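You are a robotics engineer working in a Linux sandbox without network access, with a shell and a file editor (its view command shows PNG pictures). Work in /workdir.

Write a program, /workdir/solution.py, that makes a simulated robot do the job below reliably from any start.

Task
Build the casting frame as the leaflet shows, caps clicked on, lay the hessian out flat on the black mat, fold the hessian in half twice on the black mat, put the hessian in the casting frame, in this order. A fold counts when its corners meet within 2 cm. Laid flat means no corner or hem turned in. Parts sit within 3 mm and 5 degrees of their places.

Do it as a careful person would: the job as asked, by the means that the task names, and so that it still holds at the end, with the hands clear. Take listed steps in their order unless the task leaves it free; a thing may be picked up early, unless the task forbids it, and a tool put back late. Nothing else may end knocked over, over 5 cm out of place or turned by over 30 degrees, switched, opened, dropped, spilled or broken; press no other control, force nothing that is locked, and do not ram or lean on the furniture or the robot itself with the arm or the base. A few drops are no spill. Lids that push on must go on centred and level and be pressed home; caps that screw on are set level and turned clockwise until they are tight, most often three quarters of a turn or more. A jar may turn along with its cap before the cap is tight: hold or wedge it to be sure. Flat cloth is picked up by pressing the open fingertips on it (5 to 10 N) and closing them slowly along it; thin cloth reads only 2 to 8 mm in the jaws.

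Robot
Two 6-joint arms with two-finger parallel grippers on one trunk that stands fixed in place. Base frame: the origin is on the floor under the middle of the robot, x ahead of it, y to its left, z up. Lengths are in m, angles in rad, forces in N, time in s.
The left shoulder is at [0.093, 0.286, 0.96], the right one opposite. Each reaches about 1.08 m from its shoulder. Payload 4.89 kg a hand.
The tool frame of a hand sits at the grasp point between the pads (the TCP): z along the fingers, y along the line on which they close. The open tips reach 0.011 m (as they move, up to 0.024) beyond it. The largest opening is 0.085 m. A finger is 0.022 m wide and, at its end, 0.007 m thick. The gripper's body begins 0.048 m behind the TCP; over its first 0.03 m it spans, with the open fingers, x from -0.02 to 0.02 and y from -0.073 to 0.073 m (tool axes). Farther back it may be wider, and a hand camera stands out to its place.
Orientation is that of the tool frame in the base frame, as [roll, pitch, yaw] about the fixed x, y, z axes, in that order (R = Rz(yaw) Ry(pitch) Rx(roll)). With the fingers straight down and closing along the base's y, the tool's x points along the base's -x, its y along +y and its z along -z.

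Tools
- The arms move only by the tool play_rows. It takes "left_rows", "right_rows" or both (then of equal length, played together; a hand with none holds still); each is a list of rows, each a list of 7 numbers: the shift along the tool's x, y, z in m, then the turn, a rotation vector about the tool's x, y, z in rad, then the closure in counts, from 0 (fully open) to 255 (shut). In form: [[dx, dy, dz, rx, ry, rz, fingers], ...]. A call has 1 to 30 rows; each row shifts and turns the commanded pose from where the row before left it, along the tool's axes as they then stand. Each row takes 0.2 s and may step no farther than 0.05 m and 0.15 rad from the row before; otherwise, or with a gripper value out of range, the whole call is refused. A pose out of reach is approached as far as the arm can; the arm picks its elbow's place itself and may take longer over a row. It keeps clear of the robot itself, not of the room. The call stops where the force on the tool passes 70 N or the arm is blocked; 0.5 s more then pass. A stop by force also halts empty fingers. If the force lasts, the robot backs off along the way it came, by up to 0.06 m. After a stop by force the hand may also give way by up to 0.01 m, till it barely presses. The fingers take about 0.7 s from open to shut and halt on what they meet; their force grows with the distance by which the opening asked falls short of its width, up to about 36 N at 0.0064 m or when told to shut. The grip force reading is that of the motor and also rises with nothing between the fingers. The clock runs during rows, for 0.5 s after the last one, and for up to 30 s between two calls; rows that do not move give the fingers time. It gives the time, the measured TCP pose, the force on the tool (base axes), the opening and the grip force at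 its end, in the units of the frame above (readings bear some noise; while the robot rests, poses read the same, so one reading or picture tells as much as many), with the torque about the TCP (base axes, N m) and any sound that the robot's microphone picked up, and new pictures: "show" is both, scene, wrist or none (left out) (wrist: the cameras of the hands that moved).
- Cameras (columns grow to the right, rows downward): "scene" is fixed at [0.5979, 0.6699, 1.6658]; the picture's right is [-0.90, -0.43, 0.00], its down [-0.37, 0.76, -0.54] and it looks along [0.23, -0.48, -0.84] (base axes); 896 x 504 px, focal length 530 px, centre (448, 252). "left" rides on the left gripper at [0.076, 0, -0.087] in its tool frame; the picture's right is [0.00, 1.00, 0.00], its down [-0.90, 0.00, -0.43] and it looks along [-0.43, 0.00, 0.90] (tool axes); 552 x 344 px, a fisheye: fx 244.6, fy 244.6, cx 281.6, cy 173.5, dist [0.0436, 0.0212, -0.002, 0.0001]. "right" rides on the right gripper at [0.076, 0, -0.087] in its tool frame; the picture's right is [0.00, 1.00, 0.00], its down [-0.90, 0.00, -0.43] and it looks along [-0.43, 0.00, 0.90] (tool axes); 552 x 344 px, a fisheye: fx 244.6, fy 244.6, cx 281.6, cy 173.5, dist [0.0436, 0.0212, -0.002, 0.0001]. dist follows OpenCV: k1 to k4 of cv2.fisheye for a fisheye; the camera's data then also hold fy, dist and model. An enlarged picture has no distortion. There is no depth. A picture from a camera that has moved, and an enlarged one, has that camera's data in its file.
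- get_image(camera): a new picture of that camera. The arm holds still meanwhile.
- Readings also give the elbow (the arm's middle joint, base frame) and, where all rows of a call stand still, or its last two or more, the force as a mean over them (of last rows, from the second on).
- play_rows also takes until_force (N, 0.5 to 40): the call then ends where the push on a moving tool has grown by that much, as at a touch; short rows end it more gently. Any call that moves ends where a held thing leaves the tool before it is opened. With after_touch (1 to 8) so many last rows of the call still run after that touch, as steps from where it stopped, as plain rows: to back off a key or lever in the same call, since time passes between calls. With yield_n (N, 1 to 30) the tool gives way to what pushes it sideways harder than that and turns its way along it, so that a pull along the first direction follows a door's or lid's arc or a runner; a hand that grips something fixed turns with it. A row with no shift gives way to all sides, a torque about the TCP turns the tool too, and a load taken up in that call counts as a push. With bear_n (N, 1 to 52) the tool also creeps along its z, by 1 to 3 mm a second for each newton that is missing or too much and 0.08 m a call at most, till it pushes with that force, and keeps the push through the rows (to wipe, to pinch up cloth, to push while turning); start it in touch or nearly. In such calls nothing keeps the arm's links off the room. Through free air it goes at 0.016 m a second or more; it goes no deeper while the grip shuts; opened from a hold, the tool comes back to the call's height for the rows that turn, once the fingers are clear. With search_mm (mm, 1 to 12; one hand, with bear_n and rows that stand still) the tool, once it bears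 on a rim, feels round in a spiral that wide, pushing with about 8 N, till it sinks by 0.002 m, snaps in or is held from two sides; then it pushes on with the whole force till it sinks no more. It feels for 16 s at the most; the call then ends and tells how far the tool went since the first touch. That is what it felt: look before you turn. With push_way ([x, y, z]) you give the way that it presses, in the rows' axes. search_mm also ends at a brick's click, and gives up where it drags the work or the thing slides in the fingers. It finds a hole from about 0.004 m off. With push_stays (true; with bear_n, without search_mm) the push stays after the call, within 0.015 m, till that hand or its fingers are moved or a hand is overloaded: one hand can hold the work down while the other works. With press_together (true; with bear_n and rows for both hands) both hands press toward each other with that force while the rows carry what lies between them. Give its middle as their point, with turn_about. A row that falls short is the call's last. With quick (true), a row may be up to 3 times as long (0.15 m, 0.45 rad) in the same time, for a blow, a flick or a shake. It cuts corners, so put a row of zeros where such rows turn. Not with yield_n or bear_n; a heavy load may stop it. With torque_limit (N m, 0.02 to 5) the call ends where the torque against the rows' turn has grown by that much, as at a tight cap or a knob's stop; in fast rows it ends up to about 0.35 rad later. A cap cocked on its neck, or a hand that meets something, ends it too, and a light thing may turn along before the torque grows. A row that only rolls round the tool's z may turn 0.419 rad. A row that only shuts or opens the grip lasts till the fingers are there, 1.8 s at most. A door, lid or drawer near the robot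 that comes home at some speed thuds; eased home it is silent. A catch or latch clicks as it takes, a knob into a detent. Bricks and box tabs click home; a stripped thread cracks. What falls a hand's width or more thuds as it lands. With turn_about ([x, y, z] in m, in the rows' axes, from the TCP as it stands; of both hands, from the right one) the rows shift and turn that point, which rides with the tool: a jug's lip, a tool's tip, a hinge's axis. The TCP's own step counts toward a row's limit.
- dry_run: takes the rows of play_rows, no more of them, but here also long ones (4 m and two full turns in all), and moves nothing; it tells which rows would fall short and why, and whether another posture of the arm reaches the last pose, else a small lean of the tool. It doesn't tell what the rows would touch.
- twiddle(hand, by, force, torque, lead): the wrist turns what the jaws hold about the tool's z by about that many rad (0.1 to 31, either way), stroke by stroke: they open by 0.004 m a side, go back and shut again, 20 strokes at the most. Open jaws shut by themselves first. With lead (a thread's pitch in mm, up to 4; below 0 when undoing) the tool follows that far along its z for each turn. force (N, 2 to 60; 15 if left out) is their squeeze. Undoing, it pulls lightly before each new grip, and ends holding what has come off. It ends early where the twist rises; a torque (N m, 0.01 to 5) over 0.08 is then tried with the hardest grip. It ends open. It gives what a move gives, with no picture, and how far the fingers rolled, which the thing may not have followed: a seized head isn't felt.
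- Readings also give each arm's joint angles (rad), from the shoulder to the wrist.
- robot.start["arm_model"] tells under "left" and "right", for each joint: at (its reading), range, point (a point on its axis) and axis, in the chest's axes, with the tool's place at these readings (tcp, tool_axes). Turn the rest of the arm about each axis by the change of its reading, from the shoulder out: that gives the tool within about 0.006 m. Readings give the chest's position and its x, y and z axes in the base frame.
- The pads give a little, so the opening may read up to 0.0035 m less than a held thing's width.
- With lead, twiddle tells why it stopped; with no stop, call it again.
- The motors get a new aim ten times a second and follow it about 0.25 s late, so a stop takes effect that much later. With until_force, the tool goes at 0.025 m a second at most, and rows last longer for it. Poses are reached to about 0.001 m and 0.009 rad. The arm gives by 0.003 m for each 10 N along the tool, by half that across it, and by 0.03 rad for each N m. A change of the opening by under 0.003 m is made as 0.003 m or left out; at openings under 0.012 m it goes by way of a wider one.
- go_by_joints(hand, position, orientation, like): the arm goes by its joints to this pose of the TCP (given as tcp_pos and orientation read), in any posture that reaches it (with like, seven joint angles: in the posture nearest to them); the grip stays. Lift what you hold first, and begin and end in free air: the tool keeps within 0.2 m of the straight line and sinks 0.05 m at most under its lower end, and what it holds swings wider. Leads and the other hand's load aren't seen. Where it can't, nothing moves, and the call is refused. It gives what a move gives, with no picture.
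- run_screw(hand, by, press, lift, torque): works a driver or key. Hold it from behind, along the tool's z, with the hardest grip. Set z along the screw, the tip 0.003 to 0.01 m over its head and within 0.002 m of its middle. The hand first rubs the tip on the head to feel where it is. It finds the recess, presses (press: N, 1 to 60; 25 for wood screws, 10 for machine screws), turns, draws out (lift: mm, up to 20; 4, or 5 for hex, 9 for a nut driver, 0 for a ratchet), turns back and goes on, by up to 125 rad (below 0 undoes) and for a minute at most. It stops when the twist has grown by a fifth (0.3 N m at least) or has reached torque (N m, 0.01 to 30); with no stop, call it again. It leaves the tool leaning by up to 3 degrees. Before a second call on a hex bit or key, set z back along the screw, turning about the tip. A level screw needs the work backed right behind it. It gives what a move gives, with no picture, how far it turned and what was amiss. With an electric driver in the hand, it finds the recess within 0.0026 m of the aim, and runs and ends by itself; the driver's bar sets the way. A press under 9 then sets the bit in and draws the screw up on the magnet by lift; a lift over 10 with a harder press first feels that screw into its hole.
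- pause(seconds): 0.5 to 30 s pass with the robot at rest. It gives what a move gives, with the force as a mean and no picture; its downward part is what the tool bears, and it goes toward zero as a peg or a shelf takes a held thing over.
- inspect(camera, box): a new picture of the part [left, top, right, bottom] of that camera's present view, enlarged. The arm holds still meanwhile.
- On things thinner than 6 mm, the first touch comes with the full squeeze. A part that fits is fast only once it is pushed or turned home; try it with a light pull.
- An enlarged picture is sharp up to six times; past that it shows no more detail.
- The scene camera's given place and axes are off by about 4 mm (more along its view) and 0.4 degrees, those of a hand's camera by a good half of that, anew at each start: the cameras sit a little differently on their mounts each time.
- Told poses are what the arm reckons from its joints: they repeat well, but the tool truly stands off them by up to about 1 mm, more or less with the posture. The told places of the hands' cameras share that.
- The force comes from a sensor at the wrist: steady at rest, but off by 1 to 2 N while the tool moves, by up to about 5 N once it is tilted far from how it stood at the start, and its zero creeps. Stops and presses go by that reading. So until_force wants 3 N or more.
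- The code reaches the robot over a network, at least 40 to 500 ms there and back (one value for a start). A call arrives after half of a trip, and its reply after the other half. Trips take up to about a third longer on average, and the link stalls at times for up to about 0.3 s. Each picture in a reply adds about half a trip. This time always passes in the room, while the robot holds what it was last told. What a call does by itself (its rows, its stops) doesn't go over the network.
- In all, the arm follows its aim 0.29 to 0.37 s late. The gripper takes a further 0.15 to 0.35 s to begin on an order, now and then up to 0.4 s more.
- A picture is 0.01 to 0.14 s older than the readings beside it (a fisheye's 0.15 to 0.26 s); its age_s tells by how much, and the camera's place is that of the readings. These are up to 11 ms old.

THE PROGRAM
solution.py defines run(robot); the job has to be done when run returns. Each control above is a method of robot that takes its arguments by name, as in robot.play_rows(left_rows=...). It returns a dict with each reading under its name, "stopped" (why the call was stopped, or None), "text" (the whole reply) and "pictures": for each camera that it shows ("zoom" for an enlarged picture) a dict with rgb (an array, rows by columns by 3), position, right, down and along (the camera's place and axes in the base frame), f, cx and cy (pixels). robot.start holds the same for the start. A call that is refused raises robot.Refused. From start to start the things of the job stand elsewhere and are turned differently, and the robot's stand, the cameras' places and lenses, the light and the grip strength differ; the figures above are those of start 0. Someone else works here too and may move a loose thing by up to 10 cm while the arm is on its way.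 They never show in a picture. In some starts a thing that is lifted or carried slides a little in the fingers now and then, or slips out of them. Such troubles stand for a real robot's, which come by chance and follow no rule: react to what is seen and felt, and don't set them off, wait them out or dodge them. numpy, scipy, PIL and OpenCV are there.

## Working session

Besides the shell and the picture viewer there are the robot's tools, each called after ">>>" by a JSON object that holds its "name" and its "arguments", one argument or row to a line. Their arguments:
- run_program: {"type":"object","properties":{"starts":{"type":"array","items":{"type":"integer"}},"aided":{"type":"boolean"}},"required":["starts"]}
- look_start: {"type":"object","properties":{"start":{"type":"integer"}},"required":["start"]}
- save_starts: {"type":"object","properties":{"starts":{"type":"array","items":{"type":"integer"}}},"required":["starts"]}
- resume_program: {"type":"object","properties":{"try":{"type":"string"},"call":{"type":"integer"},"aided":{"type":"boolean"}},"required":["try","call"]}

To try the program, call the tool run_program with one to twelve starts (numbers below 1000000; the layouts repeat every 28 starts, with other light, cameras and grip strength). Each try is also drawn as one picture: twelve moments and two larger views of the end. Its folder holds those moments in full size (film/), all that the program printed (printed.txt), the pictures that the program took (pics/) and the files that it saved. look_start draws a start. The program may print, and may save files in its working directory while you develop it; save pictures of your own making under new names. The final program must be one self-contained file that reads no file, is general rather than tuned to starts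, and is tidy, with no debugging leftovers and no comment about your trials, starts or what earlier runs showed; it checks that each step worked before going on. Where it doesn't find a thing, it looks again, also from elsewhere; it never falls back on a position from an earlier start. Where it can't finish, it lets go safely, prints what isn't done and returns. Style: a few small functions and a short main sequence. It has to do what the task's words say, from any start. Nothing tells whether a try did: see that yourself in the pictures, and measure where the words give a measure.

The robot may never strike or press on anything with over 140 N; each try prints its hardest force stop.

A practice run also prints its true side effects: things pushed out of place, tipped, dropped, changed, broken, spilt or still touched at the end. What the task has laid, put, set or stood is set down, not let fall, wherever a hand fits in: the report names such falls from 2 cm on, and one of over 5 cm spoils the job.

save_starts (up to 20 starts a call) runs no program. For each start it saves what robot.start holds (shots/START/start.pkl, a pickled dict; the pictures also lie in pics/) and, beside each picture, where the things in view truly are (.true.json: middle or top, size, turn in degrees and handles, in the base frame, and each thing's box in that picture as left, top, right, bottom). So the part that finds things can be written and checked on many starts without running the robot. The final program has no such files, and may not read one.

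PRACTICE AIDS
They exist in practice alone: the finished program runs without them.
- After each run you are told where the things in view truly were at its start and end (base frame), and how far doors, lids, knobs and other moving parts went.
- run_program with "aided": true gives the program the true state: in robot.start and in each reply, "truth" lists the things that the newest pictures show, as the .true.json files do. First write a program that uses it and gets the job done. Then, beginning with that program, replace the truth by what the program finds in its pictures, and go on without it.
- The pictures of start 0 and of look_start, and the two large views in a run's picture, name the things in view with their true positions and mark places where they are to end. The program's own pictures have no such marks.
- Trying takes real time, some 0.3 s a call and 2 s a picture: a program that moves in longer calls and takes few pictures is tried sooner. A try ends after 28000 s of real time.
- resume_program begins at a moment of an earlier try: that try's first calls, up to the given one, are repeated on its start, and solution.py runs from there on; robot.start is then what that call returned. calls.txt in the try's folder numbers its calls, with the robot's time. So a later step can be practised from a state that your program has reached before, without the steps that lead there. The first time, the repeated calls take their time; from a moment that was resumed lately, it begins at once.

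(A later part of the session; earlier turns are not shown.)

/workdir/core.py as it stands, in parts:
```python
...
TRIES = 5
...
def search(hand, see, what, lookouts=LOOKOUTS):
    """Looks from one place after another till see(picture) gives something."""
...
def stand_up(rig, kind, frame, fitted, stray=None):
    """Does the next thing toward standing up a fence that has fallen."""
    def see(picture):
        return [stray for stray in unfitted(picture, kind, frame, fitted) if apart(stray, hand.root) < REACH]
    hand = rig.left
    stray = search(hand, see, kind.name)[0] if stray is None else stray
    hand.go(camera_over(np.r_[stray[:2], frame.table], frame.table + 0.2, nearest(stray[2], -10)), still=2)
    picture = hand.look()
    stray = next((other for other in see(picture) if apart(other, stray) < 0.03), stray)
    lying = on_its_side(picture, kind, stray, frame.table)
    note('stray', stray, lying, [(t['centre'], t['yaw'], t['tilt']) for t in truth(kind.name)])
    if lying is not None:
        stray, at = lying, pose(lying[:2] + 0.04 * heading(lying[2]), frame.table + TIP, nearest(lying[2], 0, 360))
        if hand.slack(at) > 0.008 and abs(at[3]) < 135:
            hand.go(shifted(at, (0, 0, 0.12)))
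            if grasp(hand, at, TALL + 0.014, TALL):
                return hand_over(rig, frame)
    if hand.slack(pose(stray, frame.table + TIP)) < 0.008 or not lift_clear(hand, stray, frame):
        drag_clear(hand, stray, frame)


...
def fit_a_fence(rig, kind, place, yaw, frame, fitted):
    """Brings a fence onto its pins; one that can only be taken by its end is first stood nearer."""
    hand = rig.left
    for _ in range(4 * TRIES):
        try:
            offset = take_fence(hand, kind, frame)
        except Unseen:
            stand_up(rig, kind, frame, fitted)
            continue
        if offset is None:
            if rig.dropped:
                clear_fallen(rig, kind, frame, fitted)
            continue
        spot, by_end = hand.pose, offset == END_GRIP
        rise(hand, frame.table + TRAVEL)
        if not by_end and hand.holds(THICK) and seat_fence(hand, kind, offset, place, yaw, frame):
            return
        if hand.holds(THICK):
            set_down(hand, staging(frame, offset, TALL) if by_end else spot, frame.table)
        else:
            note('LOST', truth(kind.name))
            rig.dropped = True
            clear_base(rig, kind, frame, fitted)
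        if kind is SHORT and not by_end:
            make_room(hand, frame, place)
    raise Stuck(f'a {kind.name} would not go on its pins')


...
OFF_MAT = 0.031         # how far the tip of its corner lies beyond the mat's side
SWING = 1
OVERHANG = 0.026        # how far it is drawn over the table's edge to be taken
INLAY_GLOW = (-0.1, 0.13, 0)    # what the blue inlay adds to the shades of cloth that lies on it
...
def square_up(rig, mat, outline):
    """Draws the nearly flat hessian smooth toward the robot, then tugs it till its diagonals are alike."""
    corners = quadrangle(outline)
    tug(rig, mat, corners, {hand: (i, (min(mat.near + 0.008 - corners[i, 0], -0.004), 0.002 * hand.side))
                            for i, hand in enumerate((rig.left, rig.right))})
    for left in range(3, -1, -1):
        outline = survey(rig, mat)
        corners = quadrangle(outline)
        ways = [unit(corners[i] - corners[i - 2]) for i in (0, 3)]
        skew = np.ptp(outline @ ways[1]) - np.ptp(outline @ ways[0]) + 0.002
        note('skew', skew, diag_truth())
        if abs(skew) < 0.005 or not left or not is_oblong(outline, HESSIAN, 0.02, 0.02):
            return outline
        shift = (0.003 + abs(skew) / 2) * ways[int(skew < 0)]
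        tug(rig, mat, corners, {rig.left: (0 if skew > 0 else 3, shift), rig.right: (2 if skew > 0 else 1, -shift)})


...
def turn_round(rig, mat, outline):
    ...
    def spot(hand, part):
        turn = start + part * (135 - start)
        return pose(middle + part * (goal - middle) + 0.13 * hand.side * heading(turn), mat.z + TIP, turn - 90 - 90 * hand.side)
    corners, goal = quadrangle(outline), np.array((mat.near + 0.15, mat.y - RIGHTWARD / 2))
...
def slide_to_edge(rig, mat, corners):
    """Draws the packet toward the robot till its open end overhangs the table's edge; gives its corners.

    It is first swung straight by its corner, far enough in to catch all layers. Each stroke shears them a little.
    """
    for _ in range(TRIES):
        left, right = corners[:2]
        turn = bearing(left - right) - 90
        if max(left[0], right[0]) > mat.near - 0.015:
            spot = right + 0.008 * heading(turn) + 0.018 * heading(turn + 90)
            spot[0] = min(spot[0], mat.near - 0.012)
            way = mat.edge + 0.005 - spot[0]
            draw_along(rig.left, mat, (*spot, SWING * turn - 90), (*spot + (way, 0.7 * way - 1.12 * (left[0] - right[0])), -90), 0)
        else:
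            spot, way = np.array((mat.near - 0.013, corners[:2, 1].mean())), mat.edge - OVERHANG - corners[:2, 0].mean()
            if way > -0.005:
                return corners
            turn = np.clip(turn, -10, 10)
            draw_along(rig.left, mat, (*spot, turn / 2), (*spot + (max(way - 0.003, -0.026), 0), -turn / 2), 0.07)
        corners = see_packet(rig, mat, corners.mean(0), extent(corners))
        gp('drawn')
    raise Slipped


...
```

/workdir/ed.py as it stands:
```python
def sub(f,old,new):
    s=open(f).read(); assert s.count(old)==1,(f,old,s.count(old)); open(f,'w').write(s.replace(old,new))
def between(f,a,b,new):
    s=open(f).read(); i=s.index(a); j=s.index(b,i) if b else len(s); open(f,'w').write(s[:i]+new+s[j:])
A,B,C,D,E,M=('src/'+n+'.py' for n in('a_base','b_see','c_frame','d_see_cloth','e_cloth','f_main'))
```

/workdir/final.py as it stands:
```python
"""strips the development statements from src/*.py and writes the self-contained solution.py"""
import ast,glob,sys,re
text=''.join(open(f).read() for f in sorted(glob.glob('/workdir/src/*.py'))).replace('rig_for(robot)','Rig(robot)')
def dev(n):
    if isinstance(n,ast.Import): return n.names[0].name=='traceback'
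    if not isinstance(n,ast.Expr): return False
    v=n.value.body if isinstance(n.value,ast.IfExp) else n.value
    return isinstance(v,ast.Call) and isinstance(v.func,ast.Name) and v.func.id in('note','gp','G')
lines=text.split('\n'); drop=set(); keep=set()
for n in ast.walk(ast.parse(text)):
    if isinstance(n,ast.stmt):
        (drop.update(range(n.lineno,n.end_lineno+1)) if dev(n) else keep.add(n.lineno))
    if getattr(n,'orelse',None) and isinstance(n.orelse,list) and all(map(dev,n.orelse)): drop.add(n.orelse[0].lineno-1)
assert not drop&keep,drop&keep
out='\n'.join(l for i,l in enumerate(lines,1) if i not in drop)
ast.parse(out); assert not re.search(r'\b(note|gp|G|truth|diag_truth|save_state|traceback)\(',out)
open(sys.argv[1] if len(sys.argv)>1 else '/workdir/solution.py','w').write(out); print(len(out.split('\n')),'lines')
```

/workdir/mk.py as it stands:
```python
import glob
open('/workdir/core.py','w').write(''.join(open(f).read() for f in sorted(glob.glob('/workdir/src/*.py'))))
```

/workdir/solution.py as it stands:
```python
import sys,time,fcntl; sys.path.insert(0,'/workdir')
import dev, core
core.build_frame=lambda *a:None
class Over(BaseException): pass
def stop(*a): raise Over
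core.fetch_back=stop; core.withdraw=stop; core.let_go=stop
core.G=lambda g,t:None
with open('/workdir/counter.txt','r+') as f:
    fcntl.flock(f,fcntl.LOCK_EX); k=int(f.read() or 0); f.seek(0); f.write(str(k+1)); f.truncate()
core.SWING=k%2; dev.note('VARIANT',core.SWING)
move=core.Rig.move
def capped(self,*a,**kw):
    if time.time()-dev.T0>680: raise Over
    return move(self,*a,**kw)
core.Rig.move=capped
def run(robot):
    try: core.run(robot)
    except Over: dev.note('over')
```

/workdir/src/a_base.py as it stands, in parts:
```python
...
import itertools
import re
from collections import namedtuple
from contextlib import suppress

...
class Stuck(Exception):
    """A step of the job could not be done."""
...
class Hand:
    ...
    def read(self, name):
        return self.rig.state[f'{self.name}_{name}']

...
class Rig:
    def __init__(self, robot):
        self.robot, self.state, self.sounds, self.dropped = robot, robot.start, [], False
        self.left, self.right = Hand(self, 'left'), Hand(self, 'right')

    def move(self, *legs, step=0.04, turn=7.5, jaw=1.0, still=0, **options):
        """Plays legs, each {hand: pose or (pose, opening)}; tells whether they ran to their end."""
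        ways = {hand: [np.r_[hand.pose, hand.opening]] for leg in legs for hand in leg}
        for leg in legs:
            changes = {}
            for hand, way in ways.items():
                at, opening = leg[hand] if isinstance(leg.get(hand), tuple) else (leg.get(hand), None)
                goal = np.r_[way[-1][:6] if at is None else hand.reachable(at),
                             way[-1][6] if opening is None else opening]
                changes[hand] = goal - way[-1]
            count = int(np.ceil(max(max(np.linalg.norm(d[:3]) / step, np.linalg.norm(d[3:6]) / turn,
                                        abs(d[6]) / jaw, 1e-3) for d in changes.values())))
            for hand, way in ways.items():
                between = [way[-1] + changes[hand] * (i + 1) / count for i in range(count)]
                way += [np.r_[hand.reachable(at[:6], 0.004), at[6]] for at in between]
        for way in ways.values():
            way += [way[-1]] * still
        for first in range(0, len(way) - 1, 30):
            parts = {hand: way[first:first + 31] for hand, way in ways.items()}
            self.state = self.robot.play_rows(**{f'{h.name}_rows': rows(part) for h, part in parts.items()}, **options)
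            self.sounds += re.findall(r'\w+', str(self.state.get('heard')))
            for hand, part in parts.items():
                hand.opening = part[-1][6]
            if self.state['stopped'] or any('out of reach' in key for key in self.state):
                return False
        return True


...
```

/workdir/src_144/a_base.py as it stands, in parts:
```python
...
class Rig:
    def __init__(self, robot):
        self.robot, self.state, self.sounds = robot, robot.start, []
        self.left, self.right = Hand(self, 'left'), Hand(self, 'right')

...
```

>>> {"name": "run_program", "arguments": {
  "starts": [148,149,152,153,155,156,157,158],
  "aided": true
}}

```text
start 148: the program ran to its end; ended at 306 s after 129 calls; force stops 0; side effects: none; picture: runs/145_start148/film.png
truly, at the start (base frame, m): long fence middle [0.953, 0.33, 0.758], turned -88.0 degrees; short fence middle [0.985, 0.023, 0.758], turned -88.0 degrees; long fence middle [1.026, 0.291, 0.758], turned -91.0 degrees; short fence middle [1.03, 0.02, 0.758], turned -90.0 degrees; pin cap middle [0.656, 0.474, 0.749], turned -30.0 degrees; pin cap middle [0.733, 0.471, 0.749], turned -27.0 degrees; pin cap middle [0.806, 0.451, 0.749], turned 3.0 degrees; pin cap middle [0.921, 0.483, 0.749], turned -10.0 degrees; hessian middle [0.782, -0.016, 0.759], its own corners [[0.764, 0.093, 0.743], [0.796, -0.004, 0.743], [0.867, -0.114, 0.743], [0.679, -0.031, 0.743]], 35% lying open; black mat top [0.785, -0.015, 0.742], turned -90.0 degrees; casting frame top [0.77, 0.305, 0.761], turned -90.0 degrees; red peg middle [0.79, -0.26, 0.748], turned -95.0 degrees; yellow peg middle [0.85, -0.26, 0.748], turned -86.0 degrees
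truly, at the end (base frame, m): long fence middle [0.953, 0.33, 0.758], turned -88.0 degrees; short fence middle [0.985, 0.023, 0.758], turned -88.0 degrees; long fence middle [1.026, 0.291, 0.758], turned -91.0 degrees; short fence middle [1.03, 0.02, 0.758], turned -90.0 degrees; pin cap middle [0.656, 0.474, 0.749], turned -30.0 degrees; pin cap middle [0.733, 0.471, 0.749], turned -27.0 degrees; pin cap middle [0.806, 0.451, 0.749], turned 3.0 degrees; pin cap middle [0.921, 0.483, 0.749], turned -10.0 degrees; hessian middle [0.774, 0.306, 0.77], its own corners [[0.814, 0.375, 0.762], [0.708, 0.36, 0.762], [0.698, 0.364, 0.764], [0.702, 0.361, 0.766]], 29% lying open; black mat top [0.785, -0.015, 0.742], turned -90.0 degrees; casting frame top [0.77, 0.305, 0.761], turned -90.0 degrees; red peg middle [0.79, -0.26, 0.748], turned -95.0 degrees; yellow peg middle [0.85, -0.26, 0.748], turned -86.0 degrees; grey t-shirt middle [0.894, -0.53, 0.742], its own corners (two of the hem, then the upper outer ends) [[0.634, -0.712, 0.742], [0.634, -0.348, 0.743], [1.021, -0.255, 0.743], [1.021, -0.805, 0.743]], the middle of its top edge [1.118, -0.53, 0.742], 100% lying open; casting frame leaflet middle [1.165, 0.171, 0.873], turned -94.0 degrees

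start 149: the program ran to its end; ended at 313 s after 133 calls; force stops 0; side effects: none; picture: runs/145_start149/film.png
truly, at the start (base frame, m): long fence middle [0.958, 0.301, 0.758], turned -90.0 degrees; short fence middle [0.987, 0.039, 0.758], turned -95.0 degrees; long fence middle [0.993, 0.302, 0.758], turned -90.0 degrees; short fence middle [1.03, 0.02, 0.758], turned -90.0 degrees; pin cap middle [0.662, 0.451, 0.749], turned 19.0 degrees; pin cap middle [0.716, 0.491, 0.749], turned 28.0 degrees; pin cap middle [0.801, 0.481, 0.749], turned -32.0 degrees; pin cap middle [0.843, 0.459, 0.749], turned 21.0 degrees; hessian middle [0.782, -0.016, 0.759], its own corners [[0.764, 0.093, 0.743], [0.796, -0.004, 0.743], [0.867, -0.114, 0.743], [0.679, -0.031, 0.743]], 35% lying open; black mat top [0.785, -0.015, 0.742], turned -90.0 degrees; casting frame top [0.77, 0.305, 0.761], turned -90.0 degrees; red peg middle [0.79, -0.26, 0.748], turned -95.0 degrees
truly, at the end (base frame, m): long fence middle [0.958, 0.301, 0.758], turned -90.0 degrees; short fence middle [0.987, 0.039, 0.758], turned -95.0 degrees; long fence middle [0.993, 0.302, 0.758], turned -90.0 degrees; short fence middle [1.03, 0.02, 0.758], turned -90.0 degrees; pin cap middle [0.662, 0.451, 0.749], turned 19.0 degrees; pin cap middle [0.716, 0.491, 0.749], turned 28.0 degrees; pin cap middle [0.801, 0.481, 0.749], turned -32.0 degrees; pin cap middle [0.843, 0.459, 0.749], turned 21.0 degrees; hessian middle [0.762, 0.305, 0.765], its own corners [[0.699, 0.364, 0.762], [0.696, 0.358, 0.763], [0.702, 0.373, 0.765], [0.706, 0.372, 0.766]], 28% lying open; black mat top [0.785, -0.015, 0.742], turned -90.0 degrees; casting frame top [0.77, 0.305, 0.761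], turned -90.0 degrees; red peg middle [0.79, -0.26, 0.748], turned -95.0 degrees; yellow peg middle [0.85, -0.26, 0.748], turned -86.0 degrees; grey t-shirt middle [0.894, -0.53, 0.742], its own corners (two of the hem, then the upper outer ends) [[0.634, -0.712, 0.742], [0.634, -0.348, 0.743], [1.021, -0.255, 0.743], [1.021, -0.805, 0.743]], the middle of its top edge [1.118, -0.53, 0.742], 100% lying open; casting frame leaflet middle [1.163, 0.156, 0.873], turned -93.0 degrees

start 152: the program ran to its end; ended at 307 s after 130 calls; force stops 0; side effects: none; picture: runs/145_start152/film.png
truly, at the start (base frame, m): long fence middle [0.939, 0.346, 0.758], turned -89.0 degrees; short fence middle [0.985, 0.018, 0.758], turned -95.0 degrees; long fence middle [1.008, 0.295, 0.758], turned -93.0 degrees; short fence middle [1.032, 0.027, 0.758], turned -90.0 degrees; pin cap middle [0.633, 0.465, 0.749], turned 22.0 degrees; pin cap middle [0.685, 0.471, 0.749], turned 23.0 degrees; pin cap middle [0.752, 0.497, 0.749], turned -32.0 degrees; pin cap middle [0.793, 0.481, 0.749], turned 14.0 degrees; hessian middle [0.782, -0.016, 0.759], its own corners [[0.764, 0.093, 0.743], [0.796, -0.004, 0.743], [0.867, -0.114, 0.743], [0.679, -0.031, 0.743]], 35% lying open; black mat top [0.785, -0.015, 0.742], turned -90.0 degrees; casting frame top [0.77, 0.305, 0.761], turned -90.0 degrees
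truly, at the end (base frame, m): long fence middle [0.939, 0.346, 0.758], turned -89.0 degrees; short fence middle [0.985, 0.018, 0.758], turned -95.0 degrees; long fence middle [1.008, 0.295, 0.758], turned -93.0 degrees; short fence middle [1.032, 0.027, 0.758], turned -90.0 degrees; pin cap middle [0.633, 0.465, 0.749], turned 22.0 degrees; pin cap middle [0.685, 0.471, 0.749], turned 23.0 degrees; pin cap middle [0.752, 0.497, 0.749], turned -32.0 degrees; pin cap middle [0.793, 0.481, 0.749], turned 14.0 degrees; hessian middle [0.765, 0.306, 0.765], its own corners [[0.71, 0.375, 0.765], [0.698, 0.367, 0.762], [0.689, 0.35, 0.769], [0.696, 0.352, 0.77]], 29% lying open; black mat top [0.785, -0.015, 0.742], turned -90.0 degrees; casting frame top [0.77, 0.305, 0.761], turned -90.0 degrees; red peg middle [0.79, -0.26, 0.748], turned -95.0 degrees; yellow peg middle [0.85, -0.26, 0.748], turned -86.0 degrees; grey t-shirt middle [0.894, -0.53, 0.742], its own corners (two of the hem, then the upper outer ends) [[0.634, -0.712, 0.742], [0.634, -0.348, 0.743], [1.021, -0.255, 0.743], [1.021, -0.805, 0.743]], the middle of its top edge [1.118, -0.53, 0.742], 100% lying open; casting frame leaflet middle [1.174, 0.173, 0.873], turned -94.0 degrees

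start 153: the program ran to its end; ended at 327 s after 131 calls; force stops 0; side effects: none; picture: runs/145_start153/film.png
truly, at the start (base frame, m): long fence middle [0.953, 0.307, 0.758], turned -92.0 degrees; short fence middle [0.992, 0.048, 0.758], turned -92.0 degrees; long fence middle [1.035, 0.297, 0.758], turned -90.0 degrees; short fence middle [1.031, 0.048, 0.758], turned -90.0 degrees; pin cap middle [0.64, 0.452, 0.749], turned 11.0 degrees; pin cap middle [0.809, 0.508, 0.749], turned 4.0 degrees; pin cap middle [0.789, 0.464, 0.749], turned -32.0 degrees; pin cap middle [0.95, 0.473, 0.749], turned -7.0 degrees; hessian middle [0.782, -0.016, 0.759], its own corners [[0.764, 0.093, 0.743], [0.796, -0.004, 0.743], [0.867, -0.114, 0.743], [0.679, -0.031, 0.743]], 35% lying open; black mat top [0.785, -0.015, 0.742], turned -90.0 degrees; casting frame top [0.77, 0.305, 0.761], turned -90.0 degrees; red peg middle [0.79, -0.26, 0.748], turned -95.0 degrees; yellow peg middle [0.85, -0.26, 0.748], turned -86.0 degrees
truly, at the end (base frame, m): long fence middle [0.953, 0.307, 0.758], turned -92.0 degrees; short fence middle [0.992, 0.048, 0.758], turned -92.0 degrees; long fence middle [1.035, 0.297, 0.758], turned -90.0 degrees; short fence middle [1.031, 0.048, 0.758], turned -90.0 degrees; pin cap middle [0.64, 0.452, 0.749], turned 11.0 degrees; pin cap middle [0.809, 0.508, 0.749], turned 4.0 degrees; pin cap middle [0.789, 0.464, 0.749], turned -32.0 degrees; pin cap middle [0.95, 0.473, 0.749], turned -7.0 degrees; hessian middle [0.758, 0.306, 0.765], its own corners [[0.69, 0.365, 0.762], [0.69, 0.363, 0.763], [0.694, 0.365, 0.765], [0.7, 0.367, 0.767]], 27% lying open; black mat top [0.785, -0.015, 0.742], turned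 -90.0 degrees; casting frame top [0.77, 0.305, 0.761], turned -90.0 degrees; red peg middle [0.79, -0.26, 0.748], turned -95.0 degrees; yellow peg middle [0.85, -0.26, 0.748], turned -86.0 degrees; casting frame leaflet middle [1.167, 0.254, 0.873], turned -87.0 degrees; grey t-shirt middle [0.894, -0.53, 0.742], its own corners (two of the hem, then the upper outer ends) [[0.634, -0.712, 0.742], [0.634, -0.348, 0.743], [1.021, -0.255, 0.743], [1.021, -0.805, 0.743]], the middle of its top edge [1.118, -0.53, 0.742], 100% lying open

start 155: the program ran to its end; ended at 322 s after 132 calls; force stops 0; side effects: none; picture: runs/145_start155/film.png
truly, at the start (base frame, m): long fence middle [0.933, 0.284, 0.759], turned -87.0 degrees; short fence middle [0.988, 0.039, 0.758], turned -91.0 degrees; long fence middle [1.007, 0.314, 0.758], turned -94.0 degrees; short fence middle [1.03, 0.029, 0.758], turned -91.0 degrees; pin cap middle [0.76, 0.505, 0.749], turned 25.0 degrees; pin cap middle [0.758, 0.463, 0.749], turned 3.0 degrees; pin cap middle [0.816, 0.489, 0.749], turned -3.0 degrees; pin cap middle [0.963, 0.45, 0.749], turned 29.0 degrees; hessian middle [0.782, -0.016, 0.759], its own corners [[0.764, 0.093, 0.743], [0.796, -0.004, 0.743], [0.867, -0.114, 0.743], [0.679, -0.031, 0.743]], 35% lying open; black mat top [0.785, -0.015, 0.742], turned -90.0 degrees; casting frame top [0.77, 0.305, 0.761], turned -90.0 degrees; red peg middle [0.79, -0.26, 0.748], turned -95.0 degrees; yellow peg middle [0.85, -0.26, 0.748], turned -86.0 degrees
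truly, at the end (base frame, m): long fence middle [0.933, 0.284, 0.759], turned -87.0 degrees; short fence middle [0.988, 0.039, 0.758], turned -91.0 degrees; long fence middle [1.007, 0.314, 0.758], turned -94.0 degrees; short fence middle [1.03, 0.029, 0.758], turned -91.0 degrees; pin cap middle [0.76, 0.505, 0.749], turned 25.0 degrees; pin cap middle [0.758, 0.463, 0.749], turned 3.0 degrees; pin cap middle [0.816, 0.489, 0.749], turned -3.0 degrees; pin cap middle [0.963, 0.45, 0.749], turned 29.0 degrees; hessian middle [0.758, 0.306, 0.765], its own corners [[0.694, 0.363, 0.762], [0.69, 0.358, 0.763], [0.692, 0.365, 0.763], [0.694, 0.366, 0.766]], 27% lying open; black mat top [0.785, -0.015, 0.742], turned -90.0 degrees; casting frame top [0.77, 0.305, 0.761], turned -90.0 degrees; red peg middle [0.79, -0.26, 0.748], turned -95.0 degrees; yellow peg middle [0.85, -0.26, 0.748], turned -86.0 degrees; grey t-shirt middle [0.894, -0.53, 0.742], its own corners (two of the hem, then the upper outer ends) [[0.634, -0.712, 0.742], [0.634, -0.348, 0.743], [1.021, -0.255, 0.743], [1.021, -0.805, 0.743]], the middle of its top edge [1.118, -0.53, 0.742], 100% lying open; casting frame leaflet middle [1.17, 0.212, 0.873], turned -88.0 degrees

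start 156: the program ran to its end; ended at 298 s after 131 calls; force stops 0; side effects: none; picture: runs/145_start156/film.png
truly, at the start (base frame, m): long fence middle [0.928, 0.333, 0.758], turned -89.0 degrees; short fence middle [0.991, 0.029, 0.758], turned -89.0 degrees; long fence middle [1.004, 0.333, 0.758], turned -87.0 degrees; short fence middle [1.029, 0.067, 0.758], turned -91.0 degrees; pin cap middle [0.641, 0.483, 0.749], turned 8.0 degrees; pin cap middle [0.718, 0.5, 0.749], turned 37.0 degrees; pin cap middle [0.794, 0.508, 0.749], turned -12.0 degrees; pin cap middle [0.749, 0.458, 0.749], turned 3.0 degrees; hessian middle [0.782, -0.016, 0.759], its own corners [[0.764, 0.093, 0.743], [0.796, -0.004, 0.743], [0.867, -0.114, 0.743], [0.679, -0.031, 0.743]], 35% lying open; black mat top [0.785, -0.015, 0.742], turned -90.0 degrees; casting frame top [0.77, 0.305, 0.761], turned -90.0 degrees; red peg middle [0.79, -0.26, 0.748], turned -95.0 degrees
truly, at the end (base frame, m): long fence middle [0.928, 0.333, 0.758], turned -89.0 degrees; short fence middle [0.991, 0.029, 0.758], turned -89.0 degrees; long fence middle [1.004, 0.333, 0.758], turned -87.0 degrees; short fence middle [1.029, 0.067, 0.758], turned -91.0 degrees; pin cap middle [0.641, 0.483, 0.749], turned 8.0 degrees; pin cap middle [0.718, 0.5, 0.749], turned 37.0 degrees; pin cap middle [0.794, 0.508, 0.749], turned -12.0 degrees; pin cap middle [0.749, 0.458, 0.749], turned 3.0 degrees; hessian middle [0.767, 0.307, 0.765], its own corners [[0.706, 0.37, 0.762], [0.699, 0.364, 0.762], [0.699, 0.364, 0.764], [0.704, 0.362, 0.769]], 27% lying open; black mat top [0.785, -0.015, 0.742], turned -90.0 degrees; casting frame top [0.77, 0.305, 0.761], turned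 -90.0 degrees; red peg middle [0.79, -0.26, 0.748], turned -95.0 degrees; yellow peg middle [0.85, -0.26, 0.748], turned -86.0 degrees; casting frame leaflet middle [1.162, 0.202, 0.873], turned -90.0 degrees; grey t-shirt middle [0.894, -0.53, 0.742], its own corners (two of the hem, then the upper outer ends) [[0.634, -0.712, 0.742], [0.634, -0.348, 0.743], [1.021, -0.255, 0.743], [1.021, -0.805, 0.743]], the middle of its top edge [1.118, -0.53, 0.742], 100% lying open

start 157: the program ran to its end; ended at 327 s after 139 calls; force stops 0; side effects: none; picture: runs/145_start157/film.png
truly, at the start (base frame, m): long fence middle [0.949, 0.314, 0.758], turned -84.0 degrees; short fence middle [0.975, 0.011, 0.758], turned -89.0 degrees; long fence middle [1.011, 0.283, 0.758], turned -86.0 degrees; short fence middle [1.015, 0.007, 0.758], turned -91.0 degrees; pin cap middle [0.715, 0.455, 0.749], turned 14.0 degrees; pin cap middle [0.709, 0.494, 0.749], turned -10.0 degrees; pin cap middle [0.794, 0.461, 0.749], turned 19.0 degrees; pin cap middle [0.879, 0.46, 0.749], turned 15.0 degrees; hessian middle [0.782, -0.016, 0.759], its own corners [[0.764, 0.093, 0.743], [0.796, -0.004, 0.743], [0.867, -0.114, 0.743], [0.679, -0.031, 0.743]], 35% lying open; black mat top [0.785, -0.015, 0.742], turned -90.0 degrees; casting frame top [0.77, 0.305, 0.761], turned -90.0 degrees; red peg middle [0.79, -0.26, 0.748], turned -95.0 degrees; yellow peg middle [0.85, -0.26, 0.748], turned -86.0 degrees
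truly, at the end (base frame, m): long fence middle [0.949, 0.314, 0.758], turned -84.0 degrees; short fence middle [0.975, 0.011, 0.758], turned -89.0 degrees; long fence middle [1.011, 0.283, 0.758], turned -86.0 degrees; short fence middle [1.015, 0.007, 0.758], turned -91.0 degrees; pin cap middle [0.715, 0.455, 0.749], turned 14.0 degrees; pin cap middle [0.709, 0.494, 0.749], turned -10.0 degrees; pin cap middle [0.794, 0.461, 0.749], turned 19.0 degrees; pin cap middle [0.879, 0.46, 0.749], turned 15.0 degrees; hessian middle [0.765, 0.306, 0.765], its own corners [[0.699, 0.363, 0.762], [0.697, 0.359, 0.763], [0.702, 0.37, 0.768], [0.706, 0.37, 0.769]], 28% lying open; black mat top [0.785, -0.015, 0.742], turned -90.0 degrees; casting frame top [0.77, 0.305, 0.761], turned -90.0 degrees; red peg middle [0.79, -0.26, 0.748], turned -95.0 degrees; yellow peg middle [0.85, -0.26, 0.748], turned -86.0 degrees; casting frame leaflet middle [1.161, 0.194, 0.873], turned -92.0 degrees; grey t-shirt middle [0.894, -0.53, 0.742], its own corners (two of the hem, then the upper outer ends) [[0.634, -0.712, 0.742], [0.634, -0.348, 0.743], [1.021, -0.255, 0.743], [1.021, -0.805, 0.743]], the middle of its top edge [1.118, -0.53, 0.742], 100% lying open

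start 158: the program ran to its end; ended at 312 s after 135 calls; force stops 0; side effects: none; picture: runs/145_start158/film.png
truly, at the start (base frame, m): long fence middle [0.949, 0.306, 0.758], turned -91.0 degrees; short fence middle [0.989, 0.013, 0.758], turned -94.0 degrees; long fence middle [0.997, 0.288, 0.758], turned -88.0 degrees; short fence middle [1.03, 0.02, 0.758], turned -90.0 degrees; pin cap middle [0.652, 0.47, 0.749], turned -31.0 degrees; pin cap middle [0.696, 0.483, 0.749], turned 19.0 degrees; pin cap middle [0.737, 0.486, 0.749], turned 19.0 degrees; pin cap middle [0.904, 0.493, 0.749], turned 20.0 degrees; hessian middle [0.782, -0.016, 0.759], its own corners [[0.764, 0.093, 0.743], [0.796, -0.004, 0.743], [0.867, -0.114, 0.743], [0.679, -0.031, 0.743]], 35% lying open; black mat top [0.785, -0.015, 0.742], turned -90.0 degrees; casting frame top [0.77, 0.305, 0.761], turned -90.0 degrees; red peg middle [0.79, -0.26, 0.748], turned -95.0 degrees; yellow peg middle [0.85, -0.26, 0.748], turned -86.0 degrees
truly, at the end (base frame, m): long fence middle [0.949, 0.306, 0.758], turned -91.0 degrees; short fence middle [0.989, 0.013, 0.758], turned -94.0 degrees; long fence middle [0.997, 0.288, 0.758], turned -88.0 degrees; short fence middle [1.03, 0.02, 0.758], turned -90.0 degrees; pin cap middle [0.652, 0.47, 0.749], turned -31.0 degrees; pin cap middle [0.696, 0.483, 0.749], turned 19.0 degrees; pin cap middle [0.737, 0.486, 0.749], turned 19.0 degrees; pin cap middle [0.904, 0.493, 0.749], turned 20.0 degrees; hessian middle [0.766, 0.304, 0.765], its own corners [[0.703, 0.369, 0.762], [0.7, 0.364, 0.763], [0.7, 0.364, 0.764], [0.706, 0.362, 0.766]], 28% lying open; black mat top [0.785, -0.015, 0.742], turned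 -90.0 degrees; casting frame top [0.77, 0.305, 0.761], turned -90.0 degrees; red peg middle [0.79, -0.26, 0.748], turned -95.0 degrees; yellow peg middle [0.85, -0.26, 0.748], turned -86.0 degrees; casting frame leaflet middle [1.151, 0.176, 0.873], turned -90.0 degrees; grey t-shirt middle [0.894, -0.53, 0.742], its own corners (two of the hem, then the upper outer ends) [[0.634, -0.712, 0.742], [0.634, -0.348, 0.743], [1.021, -0.255, 0.743], [1.021, -0.805, 0.743]], the middle of its top edge [1.118, -0.53, 0.742], 100% lying open
```

```bash
cd /workdir; for d in runs/145_start*; do echo == $d $(grep -h VARIANT $d/log.txt | cut -d' ' -f4-) $(tail -1 $d/log.txt | cut -c1-40); grep -h "GAPS \(fold2\|drawn\|frame\)\|SLIPPED" $d/log.txt | cut -d' ' -f3,5- | cut -c1-150; grep -h faces $d/log.txt | tail -1 | cut -d' ' -f4- | cut -c1-130; done
```

```text
== runs/145_start148 VARIANT 0 [129 p21 548s] over
416s] fold2 01:15 02:12 03:13 12:5 13:7 23:2 c [[656, 95, 744], [641, 91, 743], [644, 94, 747], [643, 95, 749]] 0.2700 0.7600
450s] drawn 01:16 02:13 03:17 12:5 13:4 23:4 c [[607, 39, 741], [594, 29, 741], [595, 34, 744], [593, 30, 745]] 0.2600 0.7610
473s] drawn 01:17 02:22 03:26 12:8 13:11 23:5 c [[592, 39, 741], [578, 29, 739], [571, 33, 737], [567, 30, 738]] 0.2700 0.7650
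548s] frame 12:10 13:7 23:5 c [[814, 375, 762], [708, 360, 762], [698, 364, 764], [702, 361, 766]] 0.2900 0.7820
faces L[ 0.5597 -0.0145  0.7457][-91.9  85.   -3. ] F[0.6, 0.8, 2.4] T[0.05, 0.32, -0.03] w=0.0023
== runs/145_start149 VARIANT 0 [133 p22 612s] over
457s] fold2 01:3 02:12 03:12 12:14 13:15 23:2 c [[639, 96, 743], [636, 95, 744], [647, 105, 744], [647, 105, 746]] 0.2800 0.7590
492s] drawn 01:7 02:8 03:7 12:14 13:14 23:2 c [[594, 33, 741], [590, 27, 741], [595, 41, 742], [595, 40, 744]] 0.2700 0.7580
520s] drawn 01:9 02:7 03:8 12:14 13:14 23:2 c [[574, 33, 736], [568, 26, 735], [571, 40, 737], [571, 40, 739]] 0.2800 0.7590
612s] frame 01:6 02:9 03:11 12:16 13:17 23:4 c [[699, 364, 762], [696, 358, 763], [702, 373, 765], [706, 372, 766]] 0.2800 0.7760
faces L[ 0.5618 -0.0146  0.7467][-89.2  84.8   1.5] F[-1.0, 2.1, 1.6] T[0.08, 0.16, -0.45] w=0.0044
== runs/145_start152 VARIANT 1 [130 p21 607s] over
462s] fold2 01:15 02:16 03:16 12:6 13:8 23:2 c [[663, 90, 744], [648, 88, 743], [648, 85, 749], [649, 85, 751]] 0.2800 0.7610
497s] drawn 01:15 02:33 03:34 12:19 13:21 23:3 c [[602, 46, 742], [589, 38, 741], [579, 21, 743], [580, 19, 745]] 0.2800 0.7640
522s] drawn 01:16 02:35 03:35 12:20 13:21 23:2 c [[592, 47, 742], [578, 40, 738], [565, 24, 740], [566, 23, 742]] 0.2900 0.7660
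607s] frame 01:14 02:32 03:27 12:20 13:17 23:7 c [[710, 375, 765], [698, 367, 762], [689, 350, 769], [696, 352, 770]] 0.2900 0.7820
faces L[ 0.5626 -0.0135  0.7463][-93.3  84.9  -4.7] F[1.3, -4.2, 0.8] T[0.05, -0.17, 0.6] w=0.0032
== runs/145_start153 VARIANT 1 [131 p21 642s] over
483s] fold2 01:2 02:4 03:6 12:4 13:5 23:2 c [[633, 94, 743], [633, 94, 745], [637, 95, 745], [638, 95, 747]] 0.2700 0.7580
524s] drawn 01:3 02:2 03:5 12:3 13:6 23:3 c [[587, 44, 741], [586, 41, 742], [588, 44, 743], [590, 45, 745]] 0.2700 0.7580
550s] drawn 01:3 02:7 03:11 12:6 13:10 23:4 c [[568, 45, 729], [567, 42, 730], [566, 45, 736], [567, 45, 740]] 0.2600 0.7580
642s] frame 01:2 02:5 03:11 12:4 13:11 23:6 c [[690, 365, 762], [690, 363, 763], [694, 365, 765], [700, 367, 767]] 0.2700 0.7770
faces L[ 0.5621 -0.0077  0.7455][-89.   84.8   1.2] F[-2.0, 0.2, 2.5] T[-0.09, 0.21, -0.08] w=0.004
== runs/145_start155 VARIANT 1 [132 p22 623s] over
466s] fold2 01:8 02:5 03:7 12:7 13:8 23:2 c [[651, 98, 743], [643, 96, 743], [647, 102, 744], [647, 103, 746]] 0.2800 0.7590
503s] drawn 01:8 02:6 03:6 12:7 13:7 23:2 c [[591, 38, 741], [585, 32, 741], [585, 39, 742], [585, 39, 744]] 0.2700 0.7590
525s] drawn 01:9 02:6 03:8 12:5 13:8 23:5 c [[574, 39, 734], [568, 33, 731], [568, 39, 731], [566, 40, 736]] 0.2600 0.7590
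623s] frame 01:6 02:3 03:5 12:7 13:9 23:3 c [[694, 363, 762], [690, 358, 763], [692, 365, 763], [694, 366, 766]] 0.2700 0.7770
faces L[ 0.5612 -0.0108  0.7458][-89.4  84.9   1.1] F[-3.2, -1.2, 3.6] T[0.06, 0.41, 0.19] w=0.0044
== runs/145_start156 VARIANT 0 [131 p21 540s] over
404s] fold2 01:9 02:8 03:11 12:3 13:7 23:5 c [[650, 94, 743], [641, 92, 743], [642, 94, 745], [641, 92, 750]] 0.2700 0.7590
434s] drawn 01:12 02:12 03:14 12:2 13:6 23:5 c [[602, 41, 741], [592, 34, 741], [591, 36, 742], [591, 33, 747]] 0.2600 0.7600
455s] drawn 01:12 02:12 03:15 12:1 13:6 23:5 c [[578, 40, 738], [568, 33, 734], [567, 34, 735], [565, 32, 740]] 0.2600 0.7600
540s] frame 01:9 02:9 03:10 12:2 13:8 23:7 c [[706, 370, 762], [699, 364, 762], [699, 364, 764], [704, 362, 769]] 0.2700 0.7770
faces L[ 0.5602 -0.018   0.7455][-90.3  85.2  -0.6] F[-4.4, 1.7, -0.4] T[-0.09, -0.51, -0.1] w=0.0044
== runs/145_start157 VARIANT 1 [139 p25 610s] over
472s] fold2 01:4 02:11 03:11 12:14 13:13 23:1 c [[645, 95, 743], [641, 94, 744], [652, 102, 749], [651, 101, 750]] 0.2800 0.7570
506s] drawn 01:6 02:9 03:10 12:14 13:14 23:2 c [[588, 35, 741], [584, 30, 741], [589, 42, 747], [589, 41, 749]] 0.2700 0.7560
531s] drawn 01:5 02:9 03:10 12:13 13:14 23:2 c [[572, 35, 733], [569, 31, 732], [570, 42, 739], [571, 42, 741]] 0.2800 0.7580
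610s] frame 01:4 02:9 03:12 12:13 13:15 23:4 c [[699, 363, 762], [697, 359, 763], [702, 370, 768], [706, 370, 769]] 0.2800 0.7770
faces L[ 0.5618 -0.0141  0.7449][-89.7  85.    0.6] F[0.8, -3.3, 2.5] T[-0.07, 0.29, 0.43] w=0.0052
== runs/145_start158 VARIANT 0 [135 p23 565s] over
431s] fold2 01:3 02:2 03:4 12:2 13:4 23:3 c [[649, 96, 743], [646, 96, 744], [648, 96, 745], [649, 94, 747]] 0.2700 0.7570
463s] drawn 01:9 02:7 03:11 12:3 13:5 23:4 c [[601, 44, 741], [594, 38, 741], [596, 39, 743], [596, 35, 745]] 0.2700 0.7570
487s] drawn 01:8 02:7 03:10 12:2 13:5 23:3 c [[578, 43, 739], [571, 38, 738], [572, 38, 740], [572, 35, 742]] 0.2700 0.7570
565s] frame 01:5 02:6 03:8 12:1 13:7 23:6 c [[703, 369, 762], [700, 364, 763], [700, 364, 764], [706, 362, 766]] 0.2800 0.7790
faces L[ 0.5607 -0.0121  0.7457][-92.7  84.6  -4.1] F[0.3, -3.9, 3.2] T[0.16, 0.42, 0.58] w=0.0043
```

```bash
cd /workdir && for d in runs/145_start*; do echo == $d; grep -h "pressing\|] drawn" $d/log.txt | tail -4 | cut -d' ' -f4- | cut -c1-120; grep -h "GAPS \(flat\|fold1\|half\)" $d/log.txt | cut -d' ' -f5- | cut -c1-110;  grep -h "skew" $d/log.txt | tail -1 | cut -d' ' -f4-; done
```

```text
== runs/145_start148
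pressing L[ 0.6013 -0.0052  0.767 ][-90.    0.1  -0.1] F[0.1, 0.6, 5.6] T[0.05, 0.08, 0.01] w=0.0
drawn L[ 0.5941 -0.0746  0.767 ][-90.    0.2   0. ] F[1.4, 2.2, 6.4] T[0.0, 0.06, -0.01] w=0.0
pressing L[ 0.6124 -0.0265  0.7615][-1.3  0.1  0.1] F[-0.8, 0.2, 5.2] T[0.1, 0.0, 0.03] w=0.0708
drawn L[ 0.5864 -0.0265  0.7597][1.3 0.2 0. ] F[3.4, 0.6, 6.0] T[-0.01, 0.11, -0.03] w=0.0708
flat  c [[909, 92, 743], [923, -162, 743], [648, -175, 743], [633, 78, 743]] 1.0000 0.7490
fold1 01:2 23:5 c [[845, 21, 744], [846, 19, 743], [575, 27, 730], [570, 27, 732]] 0.5200 0.7500
half 01:16 23:4 c [[656, 95, 745], [640, 91, 743], [798, 25, 873], [799, 25, 877]] 0.3300 0.8800
skew -0.0023 -0.0031
== runs/145_start149
pressing L[ 0.5915 -0.0025  0.768 ][-90.1  -0.1   0. ] F[-0.8, 1.0, 6.9] T[0.02, -0.08, 0.02] w=0.0
drawn L[ 0.5957 -0.0759  0.7679][-90.    0.1   0.2] F[-0.6, 2.6, 4.9] T[-0.1, -0.09, 0.02] w=0.0
pressing L[ 0.6139 -0.026   0.7622][-0.5 -0.1 -0. ] F[-2.0, 0.7, 5.5] T[0.04, -0.09, 0.03] w=0.0705
drawn L[ 0.589  -0.0265  0.7609][ 0.5  0.3 -0. ] F[0.9, 0.4, 7.3] T[-0.02, -0.11, 0.0] w=0.0709
flat  c [[912, 91, 743], [921, -165, 743], [646, -173, 743], [635, 81, 743]] 1.0000 0.7490
fold1 01:2 23:4 c [[848, 23, 745], [846, 23, 743], [575, 30, 731], [572, 29, 734]] 0.5300 0.7510
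half 01:3 23:2 c [[648, 93, 743], [645, 92, 743], [800, 28, 874], [800, 26, 876]] 0.3300 0.8820
half 01:2 23:2 c [[639, 96, 743], [637, 95, 744], [792, 27, 875], [792, 26, 877]] 0.3300 0.8820
skew 0.0017 -0.0025
== runs/145_start152
pressing L[ 0.6109 -0.0164  0.769 ][-113.5    0.     0.2] F[-1.3, 0.4, 5.3] T[0.12, 0.01, 0.02] w=0.0
drawn L[ 0.5983 -0.0871  0.7674][-90.3   0.2   0.1] F[1.5, 1.9, 5.6] T[0.08, 0.13, 0.0] w=0.0
pressing L[ 0.6127 -0.0281  0.7618][3.6 0.2 0.2] F[-1.5, 0.6, 5.2] T[0.05, -0.06, 0.02] w=0.0707
drawn L[ 0.5921 -0.0279  0.7606][-3.7  0.1  0. ] F[2.0, 1.3, 5.4] T[0.05, -0.02, -0.03] w=0.0707
flat  c [[908, 82, 743], [915, -173, 743], [640, -176, 743], [631, 76, 743]] 1.0000 0.7500
fold1 01:3 23:2 c [[846, 24, 744], [847, 21, 743], [573, 27, 732], [571, 28, 733]] 0.5300 0.7520
half 01:16 23:4 c [[663, 89, 745], [647, 86, 743], [797, 27, 875], [797, 25, 879]] 0.3100 0.8810
skew -0.0033 -0.0057
== runs/145_start153
pressing L[ 0.5974 -0.0101  0.7686][-113.7   -0.     0.1] F[-1.1, 0.9, 7.1] T[0.03, 0.03, 0.02] w=0.0
drawn L[ 0.5964 -0.0687  0.7683][-90.2   0.4   0.2] F[0.5, 2.7, 6.7] T[-0.01, 0.01, 0.01] w=0.0
pressing L[ 0.6123 -0.0191  0.7617][0.7 0.3 0.1] F[-1.2, 1.2, 5.5] T[-0.04, 0.01, 0.02] w=0.07
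drawn L[ 0.5879 -0.019   0.7609][-0.6 -0.1  0. ] F[1.1, 0.6, 4.7] T[0.0, 0.01, -0.01] w=0.07
flat  c [[911, 83, 743], [914, -172, 743], [639, -174, 746], [633, 81, 743]] 1.0000 0.7480
fold1 01:1 23:6 c [[846, 22, 744], [845, 21, 743], [574, 27, 729], [570, 27, 734]] 0.5100 0.7510
half 01:2 23:1 c [[644, 92, 745], [642, 91, 746], [798, 26, 875], [799, 26, 876]] 0.3300 0.8810
half 01:2 23:1 c [[634, 94, 744], [634, 94, 746], [790, 27, 875], [791, 26, 876]] 0.3300 0.8810
skew 0.0001 -0.0039
== runs/145_start155
pressing L[0.5986 0.0015 0.768 ][-119.3    0.     0.1] F[-1.0, 0.2, 5.3] T[0.04, -0.07, 0.01] w=0.0
drawn L[ 0.5961 -0.0734  0.7678][-90.1   0.   -0. ] F[0.4, 1.6, 6.1] T[0.12, 0.04, 0.01] w=0.0
pressing L[ 0.6118 -0.0235  0.7611][1.1 0.1 0.2] F[-1.2, 0.1, 5.8] T[0.06, -0.02, 0.02] w=0.0708
drawn L[ 0.5877 -0.0234  0.7605][-1.2 -0.2 -0.3] F[1.0, -0.4, 5.1] T[0.1, -0.01, -0.01] w=0.0704
flat  c [[908, 91, 743], [922, -164, 743], [648, -176, 745], [630, 77, 743]] 1.0000 0.7480
fold1 01:2 23:7 c [[846, 26, 745], [845, 25, 743], [576, 27, 728], [570, 28, 733]] 0.5300 0.7490
half 01:9 23:2 c [[658, 99, 744], [649, 97, 744], [797, 26, 876], [798, 26, 878]] 0.3300 0.8800
half 01:8 23:2 c [[651, 98, 744], [643, 96, 744], [790, 26, 876], [791, 26, 878]] 0.3300 0.8800
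skew -0.0033 -0.0059
== runs/145_start156
pressing L[ 0.6044 -0.0132  0.7692][-90.    0.3  -0.1] F[-1.3, 1.0, 5.8] T[-0.01, -0.09, 0.03] w=0.0
drawn L[ 0.5947 -0.0772  0.7688][-89.9   0.   -0.1] F[-0.7, 2.6, 8.1] T[-0.02, -0.1, 0.05] w=0.0
pressing L[ 0.6109 -0.0267  0.7627][-0.8  0.   0.2] F[-1.8, 1.1, 5.6] T[-0.03, -0.1, 0.05] w=0.0705
drawn L[ 0.5854 -0.027   0.7615][ 0.5 -0.2 -0.1] F[0.1, 0.1, 5.3] T[0.1, -0.19, 0.0] w=0.0705
flat  c [[905, 93, 743], [910, -161, 743], [633, -162, 745], [629, 92, 744]] 1.0000 0.7480
fold1 01:3 23:9 c [[845, 23, 744], [847, 20, 743], [576, 30, 728], [569, 28, 734]] 0.5200 0.7570
half 01:9 23:4 c [[650, 94, 744], [641, 92, 745], [799, 30, 874], [799, 27, 877]] 0.3300 0.8800
skew -0.0028 -0.0053
== runs/145_start157
pressing L[ 0.6006 -0.0065  0.7681][-116.5   -0.     0.1] F[-1.7, 0.9, 6.1] T[0.03, -0.07, 0.01] w=0.0
drawn L[ 0.5961 -0.0778  0.7683][-89.9   0.2   0.3] F[1.1, 2.6, 5.5] T[-0.02, 0.08, 0.01] w=0.0
pressing L[ 0.6124 -0.0248  0.7618][1.1 0.3 0. ] F[-0.2, 0.2, 5.5] T[0.1, 0.06, 0.03] w=0.07
drawn L[ 0.5899 -0.0252  0.7607][-0.8  0.3  0. ] F[1.0, -0.1, 6.3] T[0.05, -0.1, 0.01] w=0.07
flat  c [[911, 78, 743], [916, -178, 743], [641, -181, 743], [634, 73, 743]] 1.0000 0.7500
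fold1 01:2 23:3 c [[845, 25, 745], [845, 23, 743], [571, 26, 732], [569, 27, 734]] 0.5200 0.7500
half 01:8 23:4 c [[665, 94, 745], [657, 94, 746], [798, 26, 875], [798, 25, 879]] 0.3100 0.8790
half 01:11 23:3 c [[641, 92, 745], [630, 90, 746], [777, 27, 875], [777, 25, 878]] 0.3200 0.8800
half 01:5 23:4 c [[646, 95, 744], [641, 94, 746], [789, 26, 875], [789, 24, 879]] 0.3300 0.8810
skew -0.0025 -0.0034
== runs/145_start158
pressing L[ 0.6062 -0.0097  0.7687][-89.9   0.1  -0.2] F[-1.2, 0.5, 6.5] T[0.12, 0.03, 0.03] w=0.0
drawn L[ 0.5965 -0.074   0.768 ][-90.3  -0.2   0.2] F[1.1, 1.5, 6.9] T[0.17, -0.01, 0.02] w=0.0
pressing L[ 0.6121 -0.0231  0.7619][-0.3 -0.1  0.1] F[-0.8, 0.1, 6.3] T[0.32, 0.04, 0.05] w=0.0705
drawn L[ 0.5855 -0.0231  0.7603][0.1 0.1 0. ] F[1.4, -0.4, 4.2] T[0.17, 0.02, 0.01] w=0.0699
flat  c [[919, 66, 743], [909, -190, 743], [632, -179, 744], [642, 75, 743]] 1.0000 0.7490
fold1 01:2 23:7 c [[845, 22, 744], [847, 21, 743], [574, 29, 728], [571, 27, 734]] 0.5200 0.7510
half 01:3 23:3 c [[649, 96, 745], [646, 95, 745], [798, 28, 876], [798, 25, 877]] 0.3300 0.8800
skew 0.0027 0.0012
```

```bash
cd /workdir && python3 - <<'EOF'
import glob,re,numpy as np,ast
R=[]
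for d in sorted(glob.glob('runs/14[015]_start*')+glob.glob('runs/13[89]_start*')):
    try: L=open(d+'/log.txt').read().split('\n')
    except: continue
    sk=[]
    for l in L:
        if '] skew' in l: sk.append(l.split('skew')[1].split())
        if 'GAPS half' in l and sk:
            c=np.array(ast.literal_eval(re.search(r'c (\[\[.*\]\])',l).group(1)),float); low=c[np.argsort(c[:,2])[:2]]; idx=np.argsort(c[:,2])[:2]
            if set(idx)=={0,1}: R.append((float(sk[-1][0])*1000,sk[-1][1],c[0,0]-c[1,0],d[5:],[round(float(s[0])*1000,1) for s in sk]))
            break
for r in sorted(R): print(r)
EOF
```

```text
(-3.5, '-0.0052', np.float64(8.0), '140_start113', [19.9, -3.5])
(-3.3, '-0.0057', np.float64(16.0), '145_start152', [18.8, -3.3])
(-3.3, '-0.0059', np.float64(9.0), '145_start155', [15.0, -3.3])
(-3.2, '-0.0038', np.float64(8.0), '141_start125', [17.5, -3.2])
(-3.1, '-0.0039', np.float64(10.0), '141_start117', [22.8, -3.1])
(-3.0, '-0.0056', np.float64(5.0), '140_start123', [11.7, -3.0])
(-2.8, '-0.0053', np.float64(9.0), '145_start156', [18.5, -2.8])
(-2.6, '-0.0052', np.float64(9.0), '141_start114', [18.6, -2.6])
(-2.5, '-0.0034', np.float64(8.0), '145_start157', [21.2, -2.5])
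(-2.3, '-0.0031', np.float64(16.0), '145_start148', [16.6, -2.3])
(-2.2, '-0.0062', np.float64(14.0), '140_start117', [18.1, -2.2])
(-1.6, '-0.0026', np.float64(8.0), '140_start114', [11.7, -1.6])
(-1.3, '-0.0036', np.float64(9.0), '141_start119', [16.3, -1.3])
(-0.9, '-0.0029', np.float64(8.0), '141_start127', [17.7, -0.9])
(-0.7, '-0.0041', np.float64(10.0), '140_start122', [21.2, -0.7])
(-0.6, '-0.0004', np.float64(3.0), '140_start119', [12.8, -0.6])
(-0.6, '-0.0027', np.float64(6.0), '140_start118', [12.1, -0.6])
(-0.5, '-0.0046', np.float64(8.0), '141_start126', [18.9, -0.5])
(-0.0, '-0.0039', np.float64(5.0), '140_start115', [11.3, -0.0])
(0.1, '-0.0039', np.float64(2.0), '145_start153', [18.1, 0.1])
(1.7, '-0.0025', np.float64(3.0), '145_start149', [15.7, 1.7])
(2.1, '-0.0000', np.float64(2.0), '140_start120', [22.9, -5.9, 2.1])
(2.7, '0.0012', np.float64(3.0), '145_start158', [15.9, 2.7])
(2.8, '-0.0028', np.float64(8.0), '140_start121', [18.3, 2.8])
(2.9, '-0.0009', np.float64(6.0), '141_start121', [16.2, 2.9])
```

```bash
cd /workdir && cat > e_tmp.py <<'EOF'
from ed import *
sub(E,"np.ptp(outline @ ways[0]) + 0.002","np.ptp(outline @ ways[0]) - 0.002")
sub(E,"SWING = 1\n","")
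sub(E,"SWING * turn - 90","turn - 90")
sub(A,"self.robot, self.state, self.sounds, self.dropped = robot, robot.start, [], False","self.robot, self.state, self.sounds = robot, robot.start, []")
sub(C,"""    hand = rig.left
    for _ in range(4 * TRIES):""","""    hand, dropped = rig.left, False
    for _ in range(4 * TRIES):""")
sub(C,"if rig.dropped:","if dropped:")
sub(C,"rig.dropped = True","dropped = True")
EOF
python3 e_tmp.py && python3 mk.py && python3 final.py solution_final.py && python3 - <<'EOF'
s=open('/workdir/solution_final.py').read()
assert 'SWING' not in s and 'rig.dropped' not in s
s=s.replace("import re\n","import re\nimport time\n",1)
s=s.replace("robot, robot.start, []\n","robot, robot.start, []\n        self.closing_time = time.time() + 1740\n",1)
s=s.replace("        ways = {hand: [np.r_[hand.pose, hand.opening]]","        if time.time() > self.closing_time:\n            self.closing_time = np.inf\n            raise Stuck('the time is up')\n        ways = {hand: [np.r_[hand.pose, hand.opening]]",1)
open('/workdir/solution.py','w').write(s)
EOF
python3 -c "import solution, solution_final" && diff solution.py solution_final.py
```

```text
1495 lines
8d7
< import time
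166d164
<         self.closing_time = time.time() + 1740
171,173d168
<         if time.time() > self.closing_time:
<             self.closing_time = np.inf
<             raise Stuck('the time is up')
```

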